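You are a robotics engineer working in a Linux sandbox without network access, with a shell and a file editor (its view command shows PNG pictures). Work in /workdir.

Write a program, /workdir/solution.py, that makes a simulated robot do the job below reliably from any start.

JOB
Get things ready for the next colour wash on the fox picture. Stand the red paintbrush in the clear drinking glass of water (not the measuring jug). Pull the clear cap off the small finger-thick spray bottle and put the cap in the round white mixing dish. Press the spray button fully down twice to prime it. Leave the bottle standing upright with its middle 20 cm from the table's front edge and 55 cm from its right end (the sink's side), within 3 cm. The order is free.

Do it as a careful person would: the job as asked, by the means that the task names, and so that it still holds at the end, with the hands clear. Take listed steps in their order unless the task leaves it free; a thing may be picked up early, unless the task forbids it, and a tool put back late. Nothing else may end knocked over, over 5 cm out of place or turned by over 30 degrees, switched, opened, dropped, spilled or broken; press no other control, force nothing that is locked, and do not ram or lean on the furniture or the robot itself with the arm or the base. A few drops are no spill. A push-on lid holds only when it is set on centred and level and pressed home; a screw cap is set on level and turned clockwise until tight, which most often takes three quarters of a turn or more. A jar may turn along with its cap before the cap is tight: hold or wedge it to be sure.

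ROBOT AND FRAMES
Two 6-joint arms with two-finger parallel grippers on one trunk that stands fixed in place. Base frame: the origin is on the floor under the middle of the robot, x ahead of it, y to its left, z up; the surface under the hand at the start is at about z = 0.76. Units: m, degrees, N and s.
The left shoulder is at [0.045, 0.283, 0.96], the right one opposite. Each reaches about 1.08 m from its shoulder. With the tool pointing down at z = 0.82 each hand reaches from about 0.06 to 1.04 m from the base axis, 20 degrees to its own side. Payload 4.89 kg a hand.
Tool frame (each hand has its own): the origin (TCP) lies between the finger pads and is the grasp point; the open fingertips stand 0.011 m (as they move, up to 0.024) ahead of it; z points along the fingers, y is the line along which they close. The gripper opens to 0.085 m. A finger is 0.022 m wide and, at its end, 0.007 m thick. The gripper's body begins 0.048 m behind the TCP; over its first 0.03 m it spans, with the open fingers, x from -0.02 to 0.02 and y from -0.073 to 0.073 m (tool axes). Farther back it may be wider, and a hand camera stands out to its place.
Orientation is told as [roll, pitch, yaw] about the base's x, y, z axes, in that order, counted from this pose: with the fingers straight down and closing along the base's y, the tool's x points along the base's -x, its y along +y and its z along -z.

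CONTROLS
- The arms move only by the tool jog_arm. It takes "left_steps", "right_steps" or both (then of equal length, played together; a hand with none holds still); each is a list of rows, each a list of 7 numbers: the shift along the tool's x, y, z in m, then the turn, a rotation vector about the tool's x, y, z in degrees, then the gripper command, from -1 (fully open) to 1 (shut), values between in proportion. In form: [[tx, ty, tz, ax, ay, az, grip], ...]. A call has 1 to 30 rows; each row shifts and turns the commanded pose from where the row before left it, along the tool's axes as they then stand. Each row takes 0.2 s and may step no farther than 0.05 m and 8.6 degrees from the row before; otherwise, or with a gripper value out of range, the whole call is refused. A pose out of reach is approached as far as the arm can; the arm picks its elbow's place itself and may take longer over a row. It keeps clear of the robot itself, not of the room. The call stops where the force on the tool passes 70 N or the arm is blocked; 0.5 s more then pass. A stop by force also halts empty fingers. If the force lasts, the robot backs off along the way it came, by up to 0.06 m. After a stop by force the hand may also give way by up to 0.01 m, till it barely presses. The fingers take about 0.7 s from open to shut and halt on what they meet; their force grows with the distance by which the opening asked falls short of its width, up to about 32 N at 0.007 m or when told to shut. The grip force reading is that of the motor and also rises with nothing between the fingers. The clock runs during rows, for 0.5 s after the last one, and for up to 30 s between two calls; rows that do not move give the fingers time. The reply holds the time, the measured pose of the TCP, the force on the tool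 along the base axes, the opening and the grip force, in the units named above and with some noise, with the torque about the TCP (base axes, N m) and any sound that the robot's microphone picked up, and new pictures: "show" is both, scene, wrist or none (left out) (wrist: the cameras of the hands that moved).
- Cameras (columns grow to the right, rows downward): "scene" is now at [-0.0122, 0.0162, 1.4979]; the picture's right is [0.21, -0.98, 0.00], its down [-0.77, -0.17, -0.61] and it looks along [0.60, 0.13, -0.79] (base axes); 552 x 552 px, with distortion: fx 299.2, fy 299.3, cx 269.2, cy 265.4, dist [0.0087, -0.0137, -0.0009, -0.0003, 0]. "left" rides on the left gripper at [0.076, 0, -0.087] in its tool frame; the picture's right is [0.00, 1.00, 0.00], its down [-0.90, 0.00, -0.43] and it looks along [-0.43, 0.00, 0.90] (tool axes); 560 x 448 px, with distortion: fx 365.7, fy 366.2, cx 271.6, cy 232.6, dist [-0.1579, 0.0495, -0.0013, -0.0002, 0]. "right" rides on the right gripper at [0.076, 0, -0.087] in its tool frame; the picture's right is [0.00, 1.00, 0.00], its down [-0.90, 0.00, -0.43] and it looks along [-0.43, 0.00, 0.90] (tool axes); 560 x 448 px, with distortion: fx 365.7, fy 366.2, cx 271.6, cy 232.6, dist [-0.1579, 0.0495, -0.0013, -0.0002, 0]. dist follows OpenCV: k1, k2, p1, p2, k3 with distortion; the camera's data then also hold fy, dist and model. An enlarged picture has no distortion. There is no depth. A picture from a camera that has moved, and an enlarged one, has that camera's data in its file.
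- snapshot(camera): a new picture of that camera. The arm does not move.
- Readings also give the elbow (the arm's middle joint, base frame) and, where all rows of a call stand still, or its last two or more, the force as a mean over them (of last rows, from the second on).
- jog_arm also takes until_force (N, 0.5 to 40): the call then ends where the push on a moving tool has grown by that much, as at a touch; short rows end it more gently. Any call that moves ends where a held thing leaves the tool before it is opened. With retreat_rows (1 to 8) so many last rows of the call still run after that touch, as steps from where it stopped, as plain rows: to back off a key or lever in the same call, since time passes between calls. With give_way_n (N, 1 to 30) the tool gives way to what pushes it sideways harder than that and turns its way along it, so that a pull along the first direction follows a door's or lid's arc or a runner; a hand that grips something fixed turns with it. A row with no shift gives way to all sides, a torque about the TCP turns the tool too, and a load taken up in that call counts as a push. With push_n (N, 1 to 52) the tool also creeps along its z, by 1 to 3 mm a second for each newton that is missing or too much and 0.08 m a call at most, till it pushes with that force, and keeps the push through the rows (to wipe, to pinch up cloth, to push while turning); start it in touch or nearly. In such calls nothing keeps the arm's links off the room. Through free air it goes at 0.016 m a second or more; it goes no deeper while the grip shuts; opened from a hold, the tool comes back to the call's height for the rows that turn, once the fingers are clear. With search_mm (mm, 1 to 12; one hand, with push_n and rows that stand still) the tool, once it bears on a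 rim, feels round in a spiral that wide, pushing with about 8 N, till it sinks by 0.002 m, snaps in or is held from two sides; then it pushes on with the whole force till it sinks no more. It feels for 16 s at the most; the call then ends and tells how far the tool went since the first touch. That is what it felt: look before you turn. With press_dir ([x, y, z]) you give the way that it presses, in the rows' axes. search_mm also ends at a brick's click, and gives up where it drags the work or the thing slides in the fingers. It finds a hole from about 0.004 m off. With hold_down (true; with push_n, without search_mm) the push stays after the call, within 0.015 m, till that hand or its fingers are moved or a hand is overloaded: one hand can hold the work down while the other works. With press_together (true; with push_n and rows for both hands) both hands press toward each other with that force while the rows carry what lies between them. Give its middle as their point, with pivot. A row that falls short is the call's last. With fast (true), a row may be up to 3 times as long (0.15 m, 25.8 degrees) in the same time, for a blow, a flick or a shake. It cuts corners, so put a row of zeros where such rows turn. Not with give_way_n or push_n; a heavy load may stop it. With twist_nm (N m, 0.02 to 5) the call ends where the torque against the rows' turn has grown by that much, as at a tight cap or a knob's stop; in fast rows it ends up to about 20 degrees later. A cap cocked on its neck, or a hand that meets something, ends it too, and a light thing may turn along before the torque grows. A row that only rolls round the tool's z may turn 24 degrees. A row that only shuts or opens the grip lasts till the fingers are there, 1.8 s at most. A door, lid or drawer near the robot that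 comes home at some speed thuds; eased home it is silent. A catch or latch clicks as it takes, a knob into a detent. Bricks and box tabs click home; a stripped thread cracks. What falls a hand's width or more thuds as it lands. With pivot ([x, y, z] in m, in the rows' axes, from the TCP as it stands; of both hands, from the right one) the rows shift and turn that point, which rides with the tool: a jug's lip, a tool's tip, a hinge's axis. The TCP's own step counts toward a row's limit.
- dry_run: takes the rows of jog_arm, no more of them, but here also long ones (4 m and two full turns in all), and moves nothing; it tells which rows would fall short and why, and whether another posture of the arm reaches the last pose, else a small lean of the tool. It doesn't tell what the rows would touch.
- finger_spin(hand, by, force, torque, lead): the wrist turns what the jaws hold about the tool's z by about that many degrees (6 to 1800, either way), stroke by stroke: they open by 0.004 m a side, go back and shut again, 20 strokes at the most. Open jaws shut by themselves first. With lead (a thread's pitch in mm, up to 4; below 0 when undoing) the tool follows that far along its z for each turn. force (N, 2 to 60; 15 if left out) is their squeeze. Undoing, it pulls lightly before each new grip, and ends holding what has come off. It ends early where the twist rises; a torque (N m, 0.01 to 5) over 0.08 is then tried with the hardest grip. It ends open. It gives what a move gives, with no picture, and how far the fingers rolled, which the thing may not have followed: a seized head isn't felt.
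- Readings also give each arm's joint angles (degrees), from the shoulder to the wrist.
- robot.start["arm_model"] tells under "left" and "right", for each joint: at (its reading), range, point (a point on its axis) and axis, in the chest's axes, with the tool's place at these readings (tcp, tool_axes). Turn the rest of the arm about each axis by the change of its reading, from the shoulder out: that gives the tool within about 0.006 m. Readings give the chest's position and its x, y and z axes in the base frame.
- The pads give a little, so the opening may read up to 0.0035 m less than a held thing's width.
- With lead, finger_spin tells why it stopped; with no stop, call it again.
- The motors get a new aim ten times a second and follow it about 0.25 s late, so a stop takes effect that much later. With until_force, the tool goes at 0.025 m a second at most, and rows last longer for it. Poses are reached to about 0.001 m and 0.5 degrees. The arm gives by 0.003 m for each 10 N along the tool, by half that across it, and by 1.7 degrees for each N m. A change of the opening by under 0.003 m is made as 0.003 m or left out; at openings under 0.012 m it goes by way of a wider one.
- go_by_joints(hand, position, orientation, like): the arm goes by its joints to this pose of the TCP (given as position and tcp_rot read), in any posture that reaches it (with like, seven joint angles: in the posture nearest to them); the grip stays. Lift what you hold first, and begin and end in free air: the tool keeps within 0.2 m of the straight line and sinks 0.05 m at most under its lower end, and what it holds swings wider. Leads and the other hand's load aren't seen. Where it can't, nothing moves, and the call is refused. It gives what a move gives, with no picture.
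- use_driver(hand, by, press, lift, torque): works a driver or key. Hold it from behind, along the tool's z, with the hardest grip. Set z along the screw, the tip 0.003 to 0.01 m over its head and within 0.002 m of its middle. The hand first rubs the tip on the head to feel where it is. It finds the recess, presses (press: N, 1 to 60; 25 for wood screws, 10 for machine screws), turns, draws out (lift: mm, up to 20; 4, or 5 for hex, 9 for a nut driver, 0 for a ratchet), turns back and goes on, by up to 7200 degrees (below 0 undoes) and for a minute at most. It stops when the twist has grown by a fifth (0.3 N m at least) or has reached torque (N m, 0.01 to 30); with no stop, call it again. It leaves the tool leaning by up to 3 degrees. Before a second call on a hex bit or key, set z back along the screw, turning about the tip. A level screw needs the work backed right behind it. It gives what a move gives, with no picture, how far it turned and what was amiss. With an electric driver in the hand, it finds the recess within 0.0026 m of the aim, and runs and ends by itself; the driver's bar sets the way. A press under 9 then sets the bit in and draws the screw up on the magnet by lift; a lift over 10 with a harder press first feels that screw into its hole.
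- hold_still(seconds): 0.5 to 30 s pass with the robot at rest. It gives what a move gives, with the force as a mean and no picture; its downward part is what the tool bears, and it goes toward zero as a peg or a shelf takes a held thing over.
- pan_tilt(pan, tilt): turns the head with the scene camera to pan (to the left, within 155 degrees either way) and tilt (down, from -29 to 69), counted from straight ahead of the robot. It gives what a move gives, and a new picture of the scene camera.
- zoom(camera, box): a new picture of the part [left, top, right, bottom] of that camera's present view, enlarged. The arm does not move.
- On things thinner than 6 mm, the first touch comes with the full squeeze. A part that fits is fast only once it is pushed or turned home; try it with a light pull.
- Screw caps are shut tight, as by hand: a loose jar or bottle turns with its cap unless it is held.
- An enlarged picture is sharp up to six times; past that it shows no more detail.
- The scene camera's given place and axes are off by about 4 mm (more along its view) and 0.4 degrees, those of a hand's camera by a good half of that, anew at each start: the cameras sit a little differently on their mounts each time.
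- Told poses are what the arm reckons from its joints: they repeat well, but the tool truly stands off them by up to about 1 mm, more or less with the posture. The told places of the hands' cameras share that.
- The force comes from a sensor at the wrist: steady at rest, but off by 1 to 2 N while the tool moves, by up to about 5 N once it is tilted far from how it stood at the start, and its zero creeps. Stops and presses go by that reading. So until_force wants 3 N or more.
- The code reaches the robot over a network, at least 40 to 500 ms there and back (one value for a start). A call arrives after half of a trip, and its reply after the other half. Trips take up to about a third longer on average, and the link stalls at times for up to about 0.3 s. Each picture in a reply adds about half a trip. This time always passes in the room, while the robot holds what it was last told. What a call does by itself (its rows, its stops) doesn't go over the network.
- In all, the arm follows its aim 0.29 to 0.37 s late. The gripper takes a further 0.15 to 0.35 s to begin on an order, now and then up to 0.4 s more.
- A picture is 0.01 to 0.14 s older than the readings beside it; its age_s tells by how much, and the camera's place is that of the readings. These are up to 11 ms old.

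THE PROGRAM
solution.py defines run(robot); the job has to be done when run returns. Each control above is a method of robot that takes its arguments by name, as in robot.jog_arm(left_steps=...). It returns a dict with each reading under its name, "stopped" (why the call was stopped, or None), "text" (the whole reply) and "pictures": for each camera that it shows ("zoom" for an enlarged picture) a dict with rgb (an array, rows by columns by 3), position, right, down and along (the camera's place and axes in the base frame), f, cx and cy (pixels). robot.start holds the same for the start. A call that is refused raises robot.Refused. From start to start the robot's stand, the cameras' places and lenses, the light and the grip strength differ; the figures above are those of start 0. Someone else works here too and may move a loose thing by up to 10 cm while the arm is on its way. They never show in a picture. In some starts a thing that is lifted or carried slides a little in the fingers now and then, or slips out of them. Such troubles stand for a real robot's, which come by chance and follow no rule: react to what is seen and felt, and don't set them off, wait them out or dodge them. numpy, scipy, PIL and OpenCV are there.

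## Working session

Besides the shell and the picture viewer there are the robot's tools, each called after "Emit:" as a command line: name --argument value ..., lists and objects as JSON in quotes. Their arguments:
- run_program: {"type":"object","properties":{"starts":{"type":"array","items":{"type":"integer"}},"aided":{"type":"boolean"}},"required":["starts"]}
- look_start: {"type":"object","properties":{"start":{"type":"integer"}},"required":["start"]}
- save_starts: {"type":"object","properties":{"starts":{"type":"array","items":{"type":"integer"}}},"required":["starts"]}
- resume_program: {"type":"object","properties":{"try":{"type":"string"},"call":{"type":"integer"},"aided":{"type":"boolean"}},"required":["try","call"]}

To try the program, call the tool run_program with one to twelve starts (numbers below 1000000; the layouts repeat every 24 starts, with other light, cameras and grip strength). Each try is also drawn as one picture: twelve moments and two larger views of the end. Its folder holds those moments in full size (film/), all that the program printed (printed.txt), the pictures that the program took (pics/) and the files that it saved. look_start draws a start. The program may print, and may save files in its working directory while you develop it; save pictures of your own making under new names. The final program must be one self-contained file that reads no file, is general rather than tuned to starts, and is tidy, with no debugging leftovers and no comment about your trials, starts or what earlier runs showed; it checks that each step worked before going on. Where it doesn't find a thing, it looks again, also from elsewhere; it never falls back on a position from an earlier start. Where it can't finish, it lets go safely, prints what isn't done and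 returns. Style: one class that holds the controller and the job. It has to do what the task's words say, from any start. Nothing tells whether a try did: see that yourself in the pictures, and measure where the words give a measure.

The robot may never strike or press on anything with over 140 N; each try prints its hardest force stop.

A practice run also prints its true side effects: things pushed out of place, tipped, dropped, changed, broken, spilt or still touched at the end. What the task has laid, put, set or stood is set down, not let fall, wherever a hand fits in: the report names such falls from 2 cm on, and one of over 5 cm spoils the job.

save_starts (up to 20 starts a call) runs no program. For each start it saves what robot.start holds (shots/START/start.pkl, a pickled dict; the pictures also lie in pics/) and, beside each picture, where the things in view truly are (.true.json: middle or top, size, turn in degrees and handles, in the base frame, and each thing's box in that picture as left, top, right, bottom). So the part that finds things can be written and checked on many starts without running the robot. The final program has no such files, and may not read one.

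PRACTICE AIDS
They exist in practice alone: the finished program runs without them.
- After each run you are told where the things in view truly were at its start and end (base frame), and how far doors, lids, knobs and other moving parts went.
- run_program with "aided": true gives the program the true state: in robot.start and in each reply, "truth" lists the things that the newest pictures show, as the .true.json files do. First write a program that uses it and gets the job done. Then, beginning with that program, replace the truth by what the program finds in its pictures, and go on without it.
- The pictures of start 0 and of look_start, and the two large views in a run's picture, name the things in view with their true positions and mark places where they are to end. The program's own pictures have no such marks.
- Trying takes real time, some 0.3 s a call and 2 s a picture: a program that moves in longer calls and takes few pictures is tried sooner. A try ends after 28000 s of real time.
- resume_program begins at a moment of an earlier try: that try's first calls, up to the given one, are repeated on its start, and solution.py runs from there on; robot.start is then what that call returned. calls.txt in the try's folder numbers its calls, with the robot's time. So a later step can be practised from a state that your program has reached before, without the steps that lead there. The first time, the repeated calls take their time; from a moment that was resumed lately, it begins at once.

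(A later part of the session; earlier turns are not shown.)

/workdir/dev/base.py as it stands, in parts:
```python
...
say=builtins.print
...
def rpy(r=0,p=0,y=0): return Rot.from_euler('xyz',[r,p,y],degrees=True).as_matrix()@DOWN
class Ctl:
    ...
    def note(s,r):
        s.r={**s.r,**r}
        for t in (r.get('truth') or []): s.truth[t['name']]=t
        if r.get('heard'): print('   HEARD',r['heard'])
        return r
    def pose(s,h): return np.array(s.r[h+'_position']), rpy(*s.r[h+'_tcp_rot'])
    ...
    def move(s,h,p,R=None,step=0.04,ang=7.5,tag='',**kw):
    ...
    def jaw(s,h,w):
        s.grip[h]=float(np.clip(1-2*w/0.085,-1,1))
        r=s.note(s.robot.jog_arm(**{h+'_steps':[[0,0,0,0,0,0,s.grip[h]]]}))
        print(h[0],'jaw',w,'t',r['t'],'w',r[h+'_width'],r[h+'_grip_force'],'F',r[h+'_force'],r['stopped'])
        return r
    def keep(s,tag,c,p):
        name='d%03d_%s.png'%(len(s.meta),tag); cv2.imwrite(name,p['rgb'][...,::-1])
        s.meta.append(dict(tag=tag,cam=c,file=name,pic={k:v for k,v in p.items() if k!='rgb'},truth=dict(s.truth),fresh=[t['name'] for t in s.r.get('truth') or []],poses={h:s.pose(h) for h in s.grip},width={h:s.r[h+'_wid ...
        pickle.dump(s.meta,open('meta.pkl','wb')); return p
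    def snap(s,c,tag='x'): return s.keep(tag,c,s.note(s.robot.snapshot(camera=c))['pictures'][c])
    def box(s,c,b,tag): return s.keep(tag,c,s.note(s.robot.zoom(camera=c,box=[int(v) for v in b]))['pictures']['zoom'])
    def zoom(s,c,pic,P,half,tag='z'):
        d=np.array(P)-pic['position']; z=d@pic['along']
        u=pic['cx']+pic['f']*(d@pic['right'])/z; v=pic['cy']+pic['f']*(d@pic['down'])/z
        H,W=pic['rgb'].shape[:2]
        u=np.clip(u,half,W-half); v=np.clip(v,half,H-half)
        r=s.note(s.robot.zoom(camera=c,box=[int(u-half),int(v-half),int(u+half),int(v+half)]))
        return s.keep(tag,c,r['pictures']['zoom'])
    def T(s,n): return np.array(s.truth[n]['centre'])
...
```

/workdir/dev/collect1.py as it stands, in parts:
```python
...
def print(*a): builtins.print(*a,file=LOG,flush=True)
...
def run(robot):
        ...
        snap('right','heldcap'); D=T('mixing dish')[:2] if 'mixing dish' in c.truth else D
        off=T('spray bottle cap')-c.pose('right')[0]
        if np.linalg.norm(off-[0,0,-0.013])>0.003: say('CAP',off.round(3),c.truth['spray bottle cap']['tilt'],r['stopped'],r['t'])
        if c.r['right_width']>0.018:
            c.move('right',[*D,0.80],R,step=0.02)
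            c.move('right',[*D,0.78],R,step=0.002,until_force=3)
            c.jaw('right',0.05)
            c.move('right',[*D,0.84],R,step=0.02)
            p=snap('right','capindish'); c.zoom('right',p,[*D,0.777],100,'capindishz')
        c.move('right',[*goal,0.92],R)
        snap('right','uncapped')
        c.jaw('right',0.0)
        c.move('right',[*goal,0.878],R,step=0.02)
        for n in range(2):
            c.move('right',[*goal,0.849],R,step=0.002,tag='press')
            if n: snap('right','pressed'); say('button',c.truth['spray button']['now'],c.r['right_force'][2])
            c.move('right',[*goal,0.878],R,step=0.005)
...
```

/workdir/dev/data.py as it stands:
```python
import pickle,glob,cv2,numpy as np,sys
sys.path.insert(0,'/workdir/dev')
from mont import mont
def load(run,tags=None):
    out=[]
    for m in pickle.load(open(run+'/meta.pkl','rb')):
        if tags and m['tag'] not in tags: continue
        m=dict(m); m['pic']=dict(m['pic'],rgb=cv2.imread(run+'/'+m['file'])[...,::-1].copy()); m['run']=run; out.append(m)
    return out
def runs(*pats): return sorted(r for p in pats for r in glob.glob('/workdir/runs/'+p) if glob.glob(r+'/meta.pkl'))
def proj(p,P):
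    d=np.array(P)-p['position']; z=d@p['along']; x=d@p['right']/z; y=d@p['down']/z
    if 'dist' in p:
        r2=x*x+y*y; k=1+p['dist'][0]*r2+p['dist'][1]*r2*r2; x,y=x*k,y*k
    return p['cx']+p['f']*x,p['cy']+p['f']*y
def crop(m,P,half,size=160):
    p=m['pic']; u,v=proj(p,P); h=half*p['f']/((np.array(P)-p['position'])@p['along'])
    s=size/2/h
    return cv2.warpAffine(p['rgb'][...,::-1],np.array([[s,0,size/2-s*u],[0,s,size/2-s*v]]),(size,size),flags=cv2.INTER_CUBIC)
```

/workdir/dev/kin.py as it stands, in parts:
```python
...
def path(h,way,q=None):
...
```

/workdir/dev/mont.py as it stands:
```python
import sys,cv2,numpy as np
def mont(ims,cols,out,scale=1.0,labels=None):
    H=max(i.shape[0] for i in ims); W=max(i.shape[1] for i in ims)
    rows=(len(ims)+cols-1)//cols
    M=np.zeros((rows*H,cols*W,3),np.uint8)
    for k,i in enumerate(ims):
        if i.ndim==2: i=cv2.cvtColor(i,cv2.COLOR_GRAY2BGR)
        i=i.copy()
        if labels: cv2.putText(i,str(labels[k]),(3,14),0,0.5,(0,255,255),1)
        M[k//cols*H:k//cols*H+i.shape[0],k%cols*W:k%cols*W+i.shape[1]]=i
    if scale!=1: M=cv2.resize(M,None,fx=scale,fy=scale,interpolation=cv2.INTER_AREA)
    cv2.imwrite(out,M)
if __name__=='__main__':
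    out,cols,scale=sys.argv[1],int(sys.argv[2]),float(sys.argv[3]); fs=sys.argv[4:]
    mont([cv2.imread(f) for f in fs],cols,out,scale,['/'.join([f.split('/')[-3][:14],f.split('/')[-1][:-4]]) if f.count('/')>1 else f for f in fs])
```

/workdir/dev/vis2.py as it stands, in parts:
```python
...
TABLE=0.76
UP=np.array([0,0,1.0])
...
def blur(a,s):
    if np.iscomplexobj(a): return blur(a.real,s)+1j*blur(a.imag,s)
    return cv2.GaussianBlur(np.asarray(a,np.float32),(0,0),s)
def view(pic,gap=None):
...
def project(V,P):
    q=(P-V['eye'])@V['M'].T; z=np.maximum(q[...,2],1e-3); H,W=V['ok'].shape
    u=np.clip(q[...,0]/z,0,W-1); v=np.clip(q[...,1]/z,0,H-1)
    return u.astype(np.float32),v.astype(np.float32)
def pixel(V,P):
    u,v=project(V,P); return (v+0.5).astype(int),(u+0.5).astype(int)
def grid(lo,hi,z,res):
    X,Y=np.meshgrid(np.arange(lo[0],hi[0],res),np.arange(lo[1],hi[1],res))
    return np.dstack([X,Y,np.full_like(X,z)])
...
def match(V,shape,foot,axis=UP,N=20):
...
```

View /workdir/tmp/m.png

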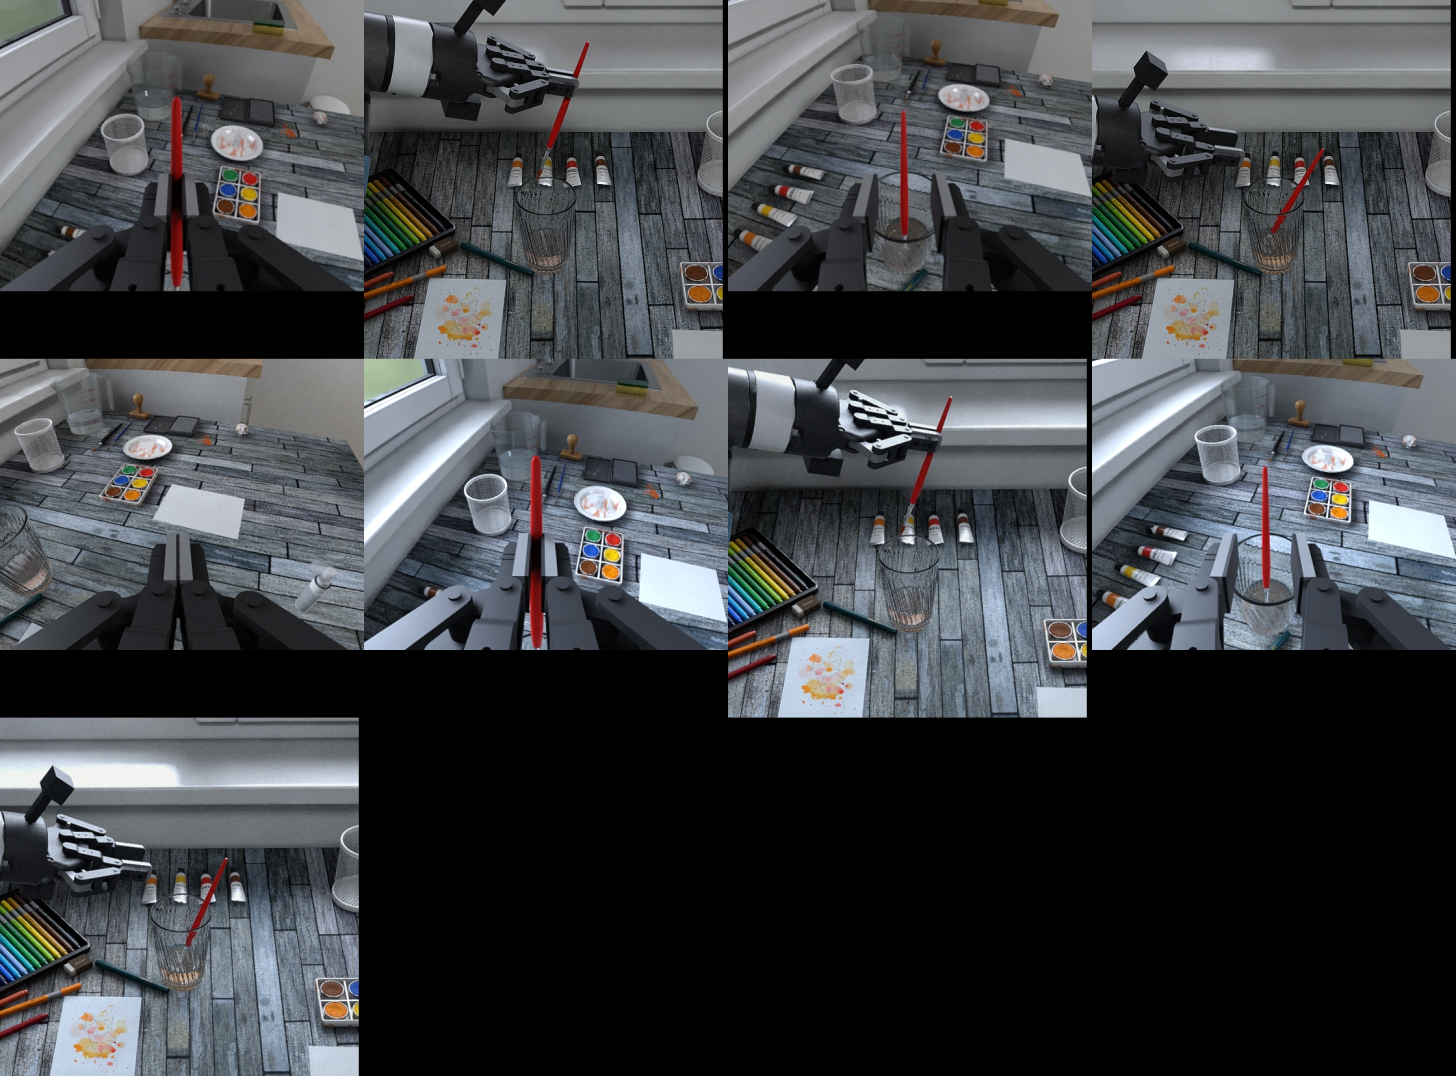

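```bash
cd /workdir && for r in runs/011_start1[0-9] runs/011_start2[01]; do echo -n "${r: -2} "; grep -E "^r press|^r pull|^r jaw 0.0 " $r/log.txt | sed -E 's/.*at \[[^ ]* *[^ ]+ +[^ ]+ +([0-9.]+) *\].*F (\[[^]]*\]).*/\1 \2/' | cut -c1-60 | tr '\n' '|'; grep -c HEARD $r/log.txt; done; grep -B3 -A4 "left the tool" runs/011_start17/log.txt runs/009_start2/log.txt -h| cut -c1-230; grep -h -B2 -A6 "left the tool" runs/009_start2/printed.txt | cut -c1-230; python3 - <<'EOF'
import pickle
s=pickle.load(open('/workdir/shots/0/start.pkl','rb'))
print(s['arm_model']['right']['range']); print({k:type(v) for k,v in s['pictures']['left'].items()}); print(list(s))
EOF
```

```text
10 0.8837 [0.3, 0.4, -0.7]|r jaw 0.0 t 77.0 w 0.0 23.9 F [0.1, -0.4, -0.2] None|0.8651 [-7.2, -3.1, 39.7]|0.8651 [-5.6, -5.0, 39.2]|3
11 0.8838 [0.5, -0.3, -0.3]|r jaw 0.0 t 81.0 w 0.0 29.1 F [0.5, -0.5, 0.1] None|0.8729 [-9.9, -5.1, 63.4]|0.873 [-9.5, -4.0, 60.8]|0
12 0.8837 [0.3, 0.7, -0.9]|r jaw 0.0 t 79.9 w 0.0 29.8 F [0.1, 0.1, -0.2] None|0.8645 [-7.6, -2.5, 34.7]|0.8647 [-5.0, -2.3, 34.2]|3
13 0.8845 [0.4, 0.1, -0.4]|r jaw 0.0 t 76.3 w 0.0 28.1 F [0.5, -0.4, -0.5] None|0.8646 [-7.2, -2.2, 37.1]|0.8645 [-5.4, -2.4, 36.0]|3
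14 0.8845 [0.2, -0.7, -0.8]|r jaw 0.0 t 89.1 w 0.0 30.2 F [-0.1, -0.8, -0.8] None|0.873 [-0.8, -8.2, 57.1]|0.8731 [-8.3, -5.8, 56.2]|1
15 0.8843 [-0.4, 0.3, 0.0]|r jaw 0.0 t 81.1 w 0.0 25.4 F [0.3, -0.2, 0.2] None|0.8647 [-7.0, -2.0, 34.8]|0.8645 [-6.7, -1.5, 35.1]|3
16 0.884 [0.1, -0.1, 0.0]|r jaw 0.0 t 75.0 w 0.0 31.7 F [0.3, -0.5, 0.1] None|0.8645 [-6.4, -5.4, 33.5]|0.8644 [-5.4, -2.3, 32.7]|3
17 0.8839 [-0.3, 0.0, -0.3]|r jaw 0.0 t 79.6 w 0.0 27.7 F [-0.2, 0.3, 0.2] None|0.8644 [-5.4, -4.3, 39.4]|0.8646 [-5.7, -1.5, 38.6]|3
18 0.8837 [0.1, 0.5, -0.2]|r jaw 0.0 t 85.5 w 0.0 30.5 F [-0.6, 0.0, -0.1] None|0.8647 [-7.1, -4.3, 35.8]|0.8647 [-7.1, -3.4, 35.9]|3
19 0.8839 [-0.5, 0.2, 0.2]|r jaw 0.0 t 85.0 w 0.0 29.6 F [-0.2, -0.1, 0.2] None|0.8647 [-7.3, -2.8, 37.0]|0.8647 [-7.3, -1.7, 36.0]|3
20 0.8838 [-0.6, 0.1, 0.2]|r jaw 0.0 t 79.6 w 0.0 24.4 F [-0.6, 0.5, 0.5] None|0.8645 [-7.8, -3.1, 39.4]|0.8645 [-7.0, -5.3, 36.1]|3
21 0.8843 [-1.5, 0.3, -0.6]|r jaw 0.0 t 76.2 w 0.0 32.1 F [-0.1, -0.4, -0.1] None|0.8649 [-7.0, -2.8, 35.1]|0.8648 [-5.1, -4.9, 32.6]|3
r jaw 0.017 t 67.0 w 0.0192 18.2 F [1.1, -3.0, 4.7] None
   HEARD pop
r pull t 71.5 at [ 0.4177 -0.1003  0.8839] err [-0.3 -0.3 -1.1] F [-0.3, 0.0, -0.3] w 0.0192 18.9 
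r cap t 74.9 at [ 0.565  -0.2422  0.8637] err [-185.   177.8   23.7] F [-0.5, 1.1, 0.2] w 0.0164 0.0 stopped in row 11 (right hand): the held thing left the tool; the commanded pose is now th
r  t 77.6 at [ 0.4174 -0.1     0.9202] err [-0.6  0.   0.2] F [-0.1, 0.3, 0.1] w 0.0164 0.1 
r jaw 0.0 t 79.6 w 0.0 27.7 F [-0.2, 0.3, 0.2] None
r  t 81.1 at [ 0.4179 -0.1002  0.878 ] err [-0.1 -0.2  0. ] F [-0.4, 0.7, 0.1] w 0.0 27.6 
   HEARD click
r pull t 31.1 at [ 0.4201 -0.0496  0.8746] err [ 0.1  0.4 -0.1] F [-0.4, -0.8, -0.5] w 0.0192 20.6 
r  t 32.5 at [ 0.4198 -0.0498  0.9002] err [-0.2  0.2  0.2] F [0.0, 0.1, 0.2] w 0.0192 20.6 
r cap t 35.2 at [ 0.6154 -0.2379  0.876 ] err [-134.6  132.1   16. ] F [0.3, 0.2, -0.1] w 0.0168 0.0 stopped in row 10 (right hand): the held thing left the tool; the commanded pose is now th
   TRUE mixing dish [0.75, -0.37, 0.769] -90.0 0
   TRUE spray bottle cap [0.576, -0.226, 0.77] -88.0 90
r  t 38.1 at [ 0.7495 -0.3702  0.8097] err [-0.5 -0.2 -0.3] F [-0.1, 0.4, 0.2] w 0.0168 0.0 
r  t 41.3 at [ 0.7494 -0.3702  0.7896] err [-0.6 -0.2  9.6] F [-0.1, -0.2, 0.8] w 0.0168 0.1 stopped in row 13 (right hand): the force on the tool changed by as much as was asked; the
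r jaw 0.035 t 42.6 w 0.0347 0.1 F [0.0, -0.1, 0.6] None
r  t 44.2 at [ 0.7502 -0.3698  0.8602] err [0.2 0.2 0.2] F [-0.2, -0.1, -0.3] w 0.0347 0.0 
[[-170.0, 170.0], [-95.0, 112.0], [0.0, 0.0], [2.0, 164.0], [-66.0, 273.0], [-170.0, 170.0], [-175.0, 175.0]]
{'position': <class 'numpy.ndarray'>, 'right': <class 'numpy.ndarray'>, 'down': <class 'numpy.ndarray'>, 'along': <class 'numpy.ndarray'>, 'f': <class 'float'>, 'cx': <class 'float'>, 'cy': <class 'float'>, 'fy': <class 'float'>, 'dist': <class 'numpy.ndarray'>, 'model': <class 'str'>, 'age_s': <class 'float'>, 'rgb': <class 'numpy.ndarray'>}
['stopped', 'text', 't', 'left_position', 'left_tcp_rot', 'left_force', 'left_wrist_torque', 'left_width', 'left_grip_force', 'left_joint angles', 'left_elbow', 'right_position', 'right_tcp_rot', 'right_force', 'right_wrist_torque', 'right_width', 'right_grip_force', 'right_joint angles', 'right_elbow', 'chest position', 'chest axes', 'head pan, tilt', 'pictures', 'arm_model']grep: runs/009_start2/log.txt: No such file or directory
```

```bash
cd /workdir && cat > tmp/t6.py <<'EOF'
import sys; sys.path.insert(0,'dev')
from data import *; from vis2 import *
def warp(V,G,res):
    s=res*V['f']/(V['eye'][2]-TABLE)
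    return cv2.remap(blur(np.log(V['rgb'].mean(2)+15),max(0.5,0.5*s)),*project(V,G),cv2.INTER_LINEAR),V['ok'][pixel(V,G)]
ims=[]
for r in runs('012_*'):
    A=load(r,('reftile','refhand')); B=load(r,('nowtile','nowhand')); C=np.array(B[-1]['truth']['spray bottle cap']['centre'])
    G=grid(C-[0.12,0.1,0],C+[0.12,0.1,0],TABLE,0.001)
    for k in (0,1,3,4,5):
        a,b=A[k],B[k]; gap=None if a['cam']=='scene' else 0.045
        (ia,oa),(ib,ob)=[warp(view(m['pic'],gap),G,0.001) for m in (a,b)]
        ok=oa&ob; d=(ib-ia)*ok; d=(d-blur(d,12)/(blur(ok,12)+1e-3))*ok
        ims.append((128+d*600).clip(0,255).astype(np.uint8))
mont(ims,5,'tmp/m.png',1)
EOF
python3 tmp/t6.py; grep -A1 HEARD runs/011_start14/log.txt | cut -c1-150
```

```text
   HEARD pop
r pull t 82.4 at [ 0.4174 -0.0504  0.8845] err [-0.6 -0.4 -0.5] F [0.2, -0.7, -0.8] w 0.0192 17.6 
```

View /workdir/tmp/m.png

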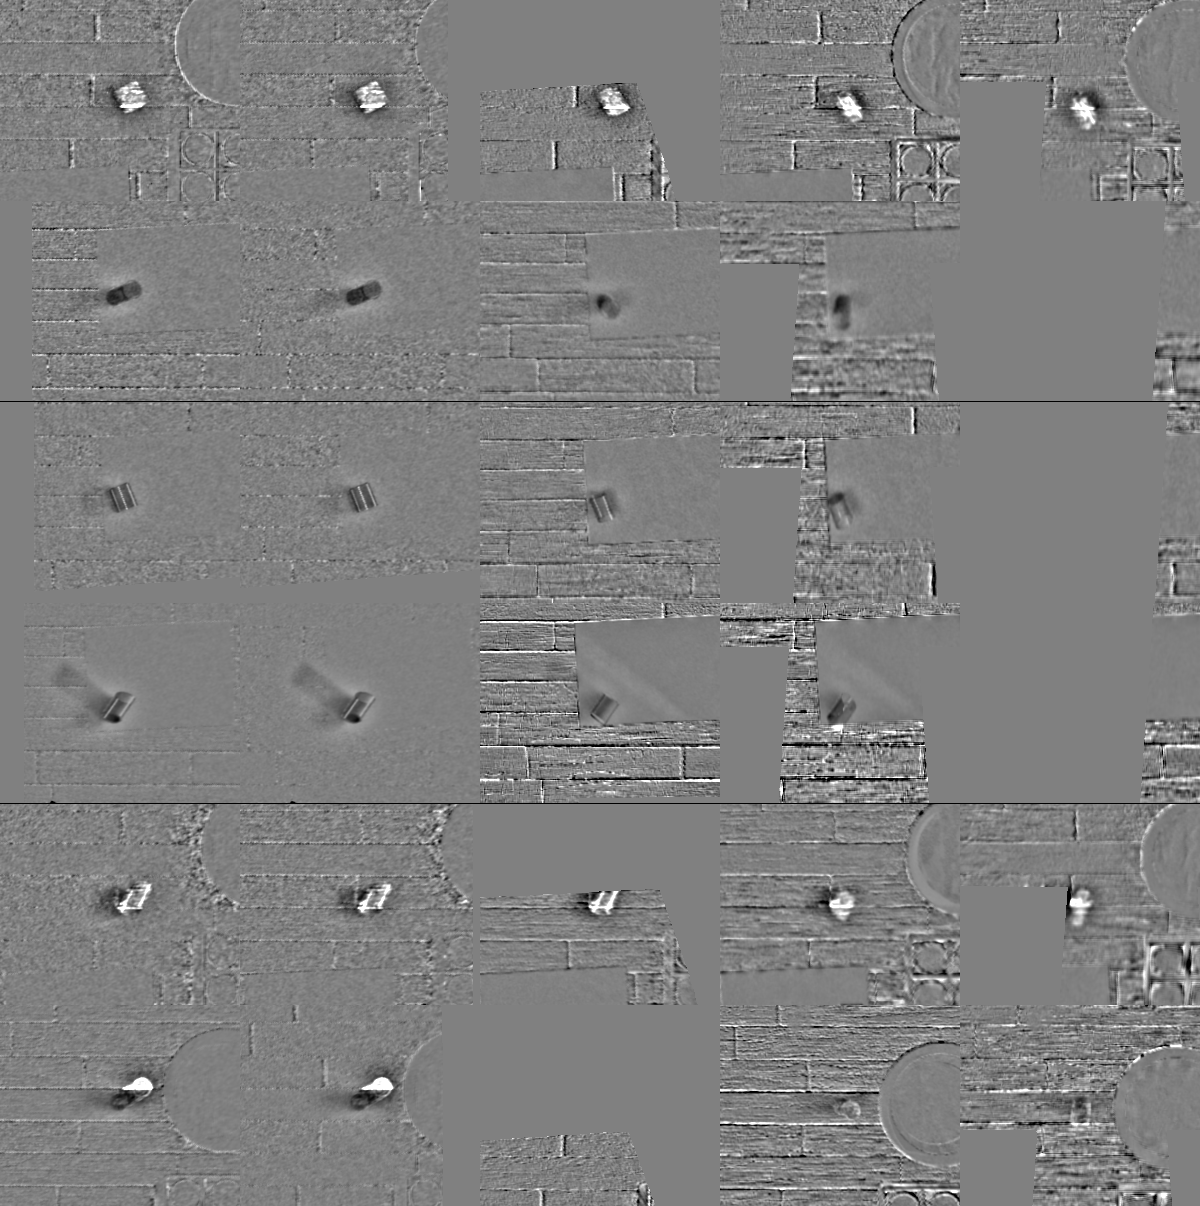

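```bash
cd /workdir && cat > tmp/t7.py <<'EOF'
import sys; sys.path.insert(0,'dev')
from data import *; from vis2 import *
import vis2
CAP=dict(rings=[(0.0092,-0.0125,180,0),(0.0092,0.0125,180,0)],sides=[(0.0093,-0.0115,0.0115)])
def fields(V,mm,eps,sm):
    s=max(0.8,mm*V['f']/(V['eye'][2]-TABLE)); l=blur(np.log(V['rgb'].mean(2)+15),s)
    g=(cv2.Sobel(l,-1,1,0)+1j*cv2.Sobel(l,-1,0,1))*s/8*V['ok']; e=abs(g)**2
    V['edges']=None,blur(g*g/(e+eps**2),s*sm)
for mm,eps,sm in [(0.0005,0.004,1),(0.0003,0.003,1.5),(0.0002,0.002,2.5)]:
  print(mm,eps,sm)
  for r in runs('012_*'):
    ms=load(r,('capz',))[:2]; t=ms[0]['truth']['spray bottle cap']; C=np.array(t['centre'])
    Vs=[view(m['pic'],0.06) for m in ms]
    for V in Vs: fields(V,mm,eps,sm)
    res=[]
    for az in [None,*range(0,180,10)]:
        axis=UP if az is None else np.array([np.cos(np.radians(az)),np.sin(np.radians(az)),0])
        G=grid(C-0.025,C+0.025,TABLE+(0.0125 if az is None else 0.0095),0.001).reshape(-1,3)
        s=np.mean([match(V,CAP,G,axis)[0] for V in Vs],0); S=s.mean(0)
        res+=[(S[k],az,((G[k]-C)[:2]*1000).round(),s[:,k].round(2)) for k in np.argsort(-S)[:60]]
    res.sort(key=lambda o:-o[0]); far=[o for o in res if np.hypot(*(o[2]-res[0][2]))>8][0]
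    print(r[-2:],t['tilt'],(t['yaw']+90)%180,'best %.2f'%res[0][0],*res[0][1:],'far %.2f'%far[0],*far[1:3])
EOF
time python3 tmp/t7.py
```

```text
0.0005 0.004 1
10 90 148.0 best 0.37 0 [-12.  -5.] [ 0.38 -0.07  0.43  0.76] far 0.30 0 [-12. -18.]
11 180 6.0 best 0.47 None [3. 0.] [0.43 0.51 0.55 0.37] far 0.29 0 [-25.  -3.]
12 90 168.0 best 0.37 70 [-1.  1.] [0.23 0.25 0.52 0.49] far 0.31 60 [11. -3.]
13 90 35.0 best 0.41 120 [1. 1.] [0.27 0.3  0.63 0.43] far 0.32 130 [-7. -5.]
18 90 116.0 best 0.32 90 [-19. -17.] [ 0.37  0.25  0.87 -0.23] far 0.30 0 [ 4. -9.]
19 180 11.0 best 0.42 90 [24. -2.] [0.35 0.4  0.88 0.06] far 0.40 None [1. 0.]
0.0003 0.003 1.5
10 90 148.0 best 0.36 0 [-12.  -5.] [ 0.33 -0.1   0.48  0.72] far 0.28 0 [-12. -18.]
11 180 6.0 best 0.44 None [3. 0.] [0.4  0.49 0.55 0.33] far 0.27 0 [-25.   9.]
12 90 168.0 best 0.34 70 [-1.  1.] [0.26 0.27 0.47 0.34] far 0.26 60 [11. -4.]
13 90 35.0 best 0.39 120 [1. 1.] [0.23 0.29 0.56 0.48] far 0.29 130 [-8. -5.]
18 90 116.0 best 0.30 0 [ 4. -9.] [ 0.33 -0.24  0.51  0.6 ] far 0.29 90 [-19. -16.]
19 180 11.0 best 0.39 90 [25. -3.] [ 0.37  0.36  0.93 -0.09] far 0.36 None [1. 0.]
0.0002 0.002 2.5
10 90 148.0 best 0.31 0 [-12.  -5.] [ 0.26 -0.11  0.44  0.64] far 0.26 0 [-12. -18.]
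11 180 6.0 best 0.42 None [3. 0.] [0.39 0.45 0.49 0.36] far 0.25 0 [-25.   9.]
12 90 168.0 best 0.32 70 [-1.  1.] [0.26 0.22 0.45 0.34] far 0.25 60 [11. -3.]
13 90 35.0 best 0.36 120 [1. 1.] [0.22 0.22 0.54 0.47] far 0.29 130 [-7. -5.]
18 90 116.0 best 0.26 0 [ 4. -9.] [ 0.28 -0.25  0.46  0.53] far 0.26 90 [-19. -16.]
19 180 11.0 best 0.36 90 [25. -2.] [ 0.34  0.35  0.87 -0.12] far 0.30 None [1. 0.]
real	0m21.324s
user	0m21.067s
sys	0m0.236s
```

```bash
cd /workdir && cat > tmp/t8.py <<'EOF'
import sys; sys.path.insert(0,'dev')
from data import *; from vis2 import *
CAP=dict(rings=[(0.0092,-0.0125,180,0),(0.0092,0.0125,180,0)],sides=[(0.0093,-0.0115,0.0115)])
def setf(V,l,s,eps,sm):
    l=blur(l,s); g=(cv2.Sobel(l,-1,1,0)+1j*cv2.Sobel(l,-1,0,1))*s/8*V['ok']; e=abs(g)**2
    V['edges']=None,blur(g*g/(e+eps**2),s*sm)
def fit(Vs,C,span):
    res=[]
    for az in [None,*range(0,180,10)]:
        axis=UP if az is None else np.array([np.cos(np.radians(az)),np.sin(np.radians(az)),0])
        G=grid(C-span,C+span,C[2]-0.011+(0.0125 if az is None else 0.0095),0.001).reshape(-1,3)
        s=np.mean([match(V,CAP,G,axis)[0] for V in Vs],0); S=s.mean(0)
        k=S.argmax(); res.append((S[k],az,((G[k]-C)[:2]*1000).round(),s[:,k].round(2)))
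    return sorted(res,key=lambda o:-o[0]),res[0]
L=lambda V:np.log(V['rgb'].mean(2)+15)
ims=[]
for tag in ('nowtile','endtile'):
  for r in runs('012_*'):
    A=load(r,('reftile',)); B=load(r,(tag,)); t=load(r,(tag.replace('tile','hand'),))[-1]['truth']['spray bottle cap']; C=np.array(t['centre'])
    a,b=view(A[0]['pic']),view(B[0]['pic'])
    d=L(b)-L(a); out=[]
    u,v=project(b,C); ims.append(cv2.resize(cv2.getRectSubPix((128+400*(d-np.median(d))).clip(0,255).astype(np.uint8),(80,80),(float(u),float(v))),None,fx=3,fy=3,interpolation=cv2.INTER_CUBIC))
    for s,eps,sm in [(0.8,0.01,1),(0.8,0.02,1),(1.2,0.015,0.7)]:
        setf(b,d,s,eps,sm); res,up=fit([b],C,0.025); out.append('%.2f %s %s (up %.2f)'%(*res[0][:3],up[0]))
    print(r[-2:],t['tilt'],t['yaw']%180,' | '.join(out))
mont(ims,6,'tmp/m.png',1)
for r in runs('011_*'):
    for m in load(r,('capindishz',)):
        t=m['truth']['spray bottle cap']; C=np.array(t['centre']); V=view(m['pic'],0.05)
        setf(V,L(V),0.0004*V['f']/0.16,0.002,1); res,up=fit([V],C,0.008); _,null=fit([V],C+[0.024,-0.01,0],0.008)
        print(r[-2:],t['tilt'],'%.2f %s %s'%res[0][:3],'up %.2f'%up[0],up[3],'null %.2f'%null[0])
EOF
time python3 tmp/t8.py
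```

```text
10 90 58.0 0.33 60 [4. 0.] (up 0.19) | 0.29 60 [4. 0.] (up 0.16) | 0.42 60 [4. 0.] (up 0.22)
11 180 96.0 0.38 None [-7. -3.] (up 0.38) | 0.27 None [-7. -2.] (up 0.27) | 0.45 None [-7. -3.] (up 0.45)
12 90 78.0 0.39 70 [-6. -2.] (up 0.20) | 0.27 70 [-8. -2.] (up 0.13) | 0.38 70 [-8. -2.] (up 0.18)
13 90 125.0 0.35 130 [-8.  6.] (up 0.12) | 0.23 130 [-8.  6.] (up 0.09) | 0.33 130 [-8.  6.] (up 0.12)
18 90 26.0 0.29 10 [-6. -2.] (up 0.17) | 0.25 0 [-4. -2.] (up 0.13) | 0.31 120 [ 7. -4.] (up 0.15)
19 180 101.0 0.42 150 [ 1. -6.] (up 0.38) | 0.35 150 [ 2. -6.] (up 0.33) | 0.43 150 [ 1. -6.] (up 0.41)
10 90 60.0 0.49 60 [3. 0.] (up 0.20) | 0.37 60 [3. 0.] (up 0.15) | 0.52 60 [3. 0.] (up 0.19)
11 180 90.0 0.53 150 [-5. -3.] (up 0.51) | 0.41 150 [-4. -4.] (up 0.38) | 0.56 150 [-5. -3.] (up 0.53)
12 90 90.0 0.45 90 [-6.  0.] (up 0.19) | 0.33 90 [-6.  0.] (up 0.15) | 0.46 90 [-6.  0.] (up 0.20)
13 90 123.0 0.32 130 [-10.   8.] (up 0.17) | 0.23 130 [-10.   8.] (up 0.13) | 0.31 130 [-9.  8.] (up 0.18)
18 90 0.0 0.47 90 [ 9. -1.] (up 0.21) | 0.35 90 [ 9. -1.] (up 0.15) | 0.47 90 [ 9. -1.] (up 0.21)
19 180 90.0 0.39 70 [ 9. 15.] (up 0.29) | 0.34 70 [ 9. 15.] (up 0.22) | 0.39 70 [ 9. 15.] (up 0.30)
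10 0 0.48 None [2. 3.] up 0.48 [0.43 0.27 0.52 0.69] null 0.40
12 0 0.49 None [-2.  1.] up 0.49 [0.51 0.22 0.55 0.68] null 0.44
13 0 0.46 None [-1. -1.] up 0.46 [0.38 0.14 0.68 0.64] null 0.48
15 0 0.40 None [-2. -1.] up 0.40 [0.29 0.12 0.58 0.62] null 0.46
16 0 0.47 None [3. 1.] up 0.47 [0.43 0.17 0.61 0.68] null 0.39
18 0 0.46 None [-3.  8.] up 0.46 [0.11 0.15 0.89 0.69] null 0.44
19 0 0.50 None [ 2. -3.] up 0.50 [0.45 0.19 0.56 0.81] null 0.40
20 0 0.49 None [-2.  1.] up 0.49 [0.39 0.25 0.67 0.65] null 0.46
21 0 0.41 None [ 0. -1.] up 0.41 [0.33 0.16 0.6  0.58] null 0.52
real	0m31.233s
user	0m31.178s
sys	0m0.156s
```

View /workdir/tmp/m.png

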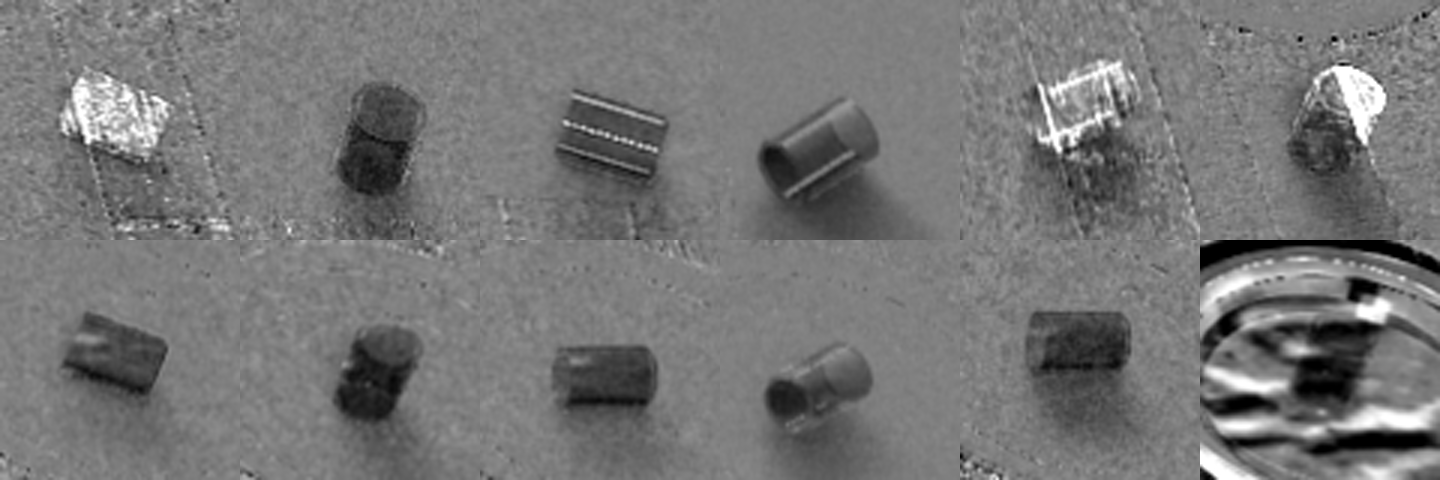

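```bash
cd /workdir && cat > dev/exp3.py <<'EOF'

def run(robot):
    c=Ctl(robot); T=c.T; tr=c.tr
    dy=c.truth['table front']['top'][1]-0.15
    R=rpy(0,0,90)
    def park():
        c.move('right',[0.45,-0.55,1.15],R)
    def two(tag,P,z=1.0,back=0.05):
        for dx in (-0.06,0.06):
            c.move('right',[P[0]+dx-back,P[1]+0.02,z],R); p=c.snap('right',tag)
    c.move('left',[0.5,0.45,1.15],rpy()); park()
    sc=c.keep('scene','scene',c.note(robot.pan_tilt(pan=0,tilt=50))['pictures']['scene'])
    half=552*sc['f']/1200/2
    c.zoom('scene',sc,[0.78,-0.1,0.8],half,'tile'); c.zoom('scene',sc,[0.7,-0.35,0.77],half,'reftile')
    B=T('small spray bottle'); goal=np.array([0.42,dy])
    two('two',B); B=T('small spray bottle')
    c.jaw('right',0.05)
    c.move('right',[B[0],B[1],0.90],R); B=T('small spray bottle')
    c.move('right',[B[0],B[1],0.82],R,step=0.02)
    c.jaw('right',0.017)
    c.move('right',[B[0],B[1],0.84],R,step=0.01)
    r=c.move('right',[*goal,0.84],R,step=0.02,tag='carry')
    if r['stopped']: say(r['stopped'])
    c.move('right',[*goal,0.81],R,step=0.003,until_force=3)
    c.jaw('right',0.085)
    c.move('right',[*goal,0.90],R); two('twogoal',goal,back=0); goal=T('small spray bottle')[:2]
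    L=rpy(0,-45,-90)
    c.jaw('left',0.06); c.jaw('right',0.05)
    H=np.array([*goal,0.789])-0.008*L[:,2]
    c.move('left',H-0.08*L[:,2],L)
    c.move('left',H,L,step=0.02)
    c.jaw('left',0.0)
    c.move('right',[*goal,0.90],R)
    p=c.snap('right','gripped'); goal=T('small spray bottle')[:2]
    c.move('right',[*goal,0.852],R,step=0.02)
    c.jaw('right',0.017)
    c.move('right',[*goal,0.888],R,step=0.002,tag='pull')
    c.jaw('left',0.06)
    c.move('left',H-0.1*L[:,2],L,step=0.02)
    S=np.array([0.40,dy-0.24]); R0=rpy()
    def state(tag):
        t=c.truth['spray bottle cap']; say(tag,t['centre'],t['tilt'],t['yaw'],c.r['right_width'],end=' | ')
    def inhand(tag):
        z=c.cmd['right'][0][2]
        for k,(dx,dz) in enumerate([(0.045,0.02),(0,0.02),(0,0.05),(0.06,0.05)]):
            c.move('right',[S[0]+dx,S[1],z+dz],R0,step=0.02)
            c.box('right',[272-90,215,272+90,395],tag)
        state(tag)
        c.move('right',[*S,z+0.008],R0,step=0.02)
        c.move('right',[*S,z-0.004],R0,step=0.002,until_force=3)
    def release():
        c.jaw('right',0.04); p,Q=c.cmd['right']; c.move('right',p+[0,0,0.04],Q,step=0.02)
    def pick():
        c.move('right',[*S,0.82],R0); c.move('right',[*S,0.787],R0,step=0.01); c.jaw('right',0.017)
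    def quarter(h1,h2,sign=1):
        A,Bq=rpy(0,-45*sign,0),rpy(0,45*sign,0)
        P=np.array([*S,0.76+h1])-0.024*A[:,2]
        c.move('right',P+[0,0,0.04],A); c.move('right',P,A,step=0.01); c.jaw('right',0.017)
        c.move('right',P+[0,0,0.02],A,step=0.01)
        Q=np.array([*S,0.76+h2])-0.024*Bq[:,2]
        c.move('right',Q+[0,0,0.02],Bq); c.move('right',Q-[0,0,0.004],Bq,step=0.002,until_force=3,tag='setdown')
        say('dz %.4f'%(c.pose('right')[0][2]-Q[2]),end=' ')
        release()
    c.move('right',[*S,0.888],R0,step=0.02)
    c.move('right',[*S,0.7875],R0,step=0.01)
    inhand('up'); release()
    quarter(0.0125,0.0095); pick(); inhand('near'); release()
    quarter(0.0095,0.0125); pick(); inhand('down'); release()
    quarter(0.0125,0.0095); pick(); inhand('far'); release()
    quarter(0.0095,0.0125); pick(); inhand('up')
    c.move('right',[*S,0.815],R0,step=0.01); c.move('right',[*S,0.815],R)
    D=T('mixing dish')[:2]
    c.move('right',[D[0],D[1]+0.02,0.815],R,step=0.02); c.snap('right','heldcap')
    c.move('right',[*D,0.815],R,step=0.02); c.snap('right','heldcap')
    c.move('right',[*D,0.78],R,step=0.002,until_force=3)
    c.jaw('right',0.05)
    c.move('right',[*D,0.9],R); park(); c.zoom('scene',sc,[0.7,-0.35,0.77],half,'endtile'); state('end')
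EOF
cat dev/base.py dev/exp3.py > solution.py
```

```text
(no output)
```

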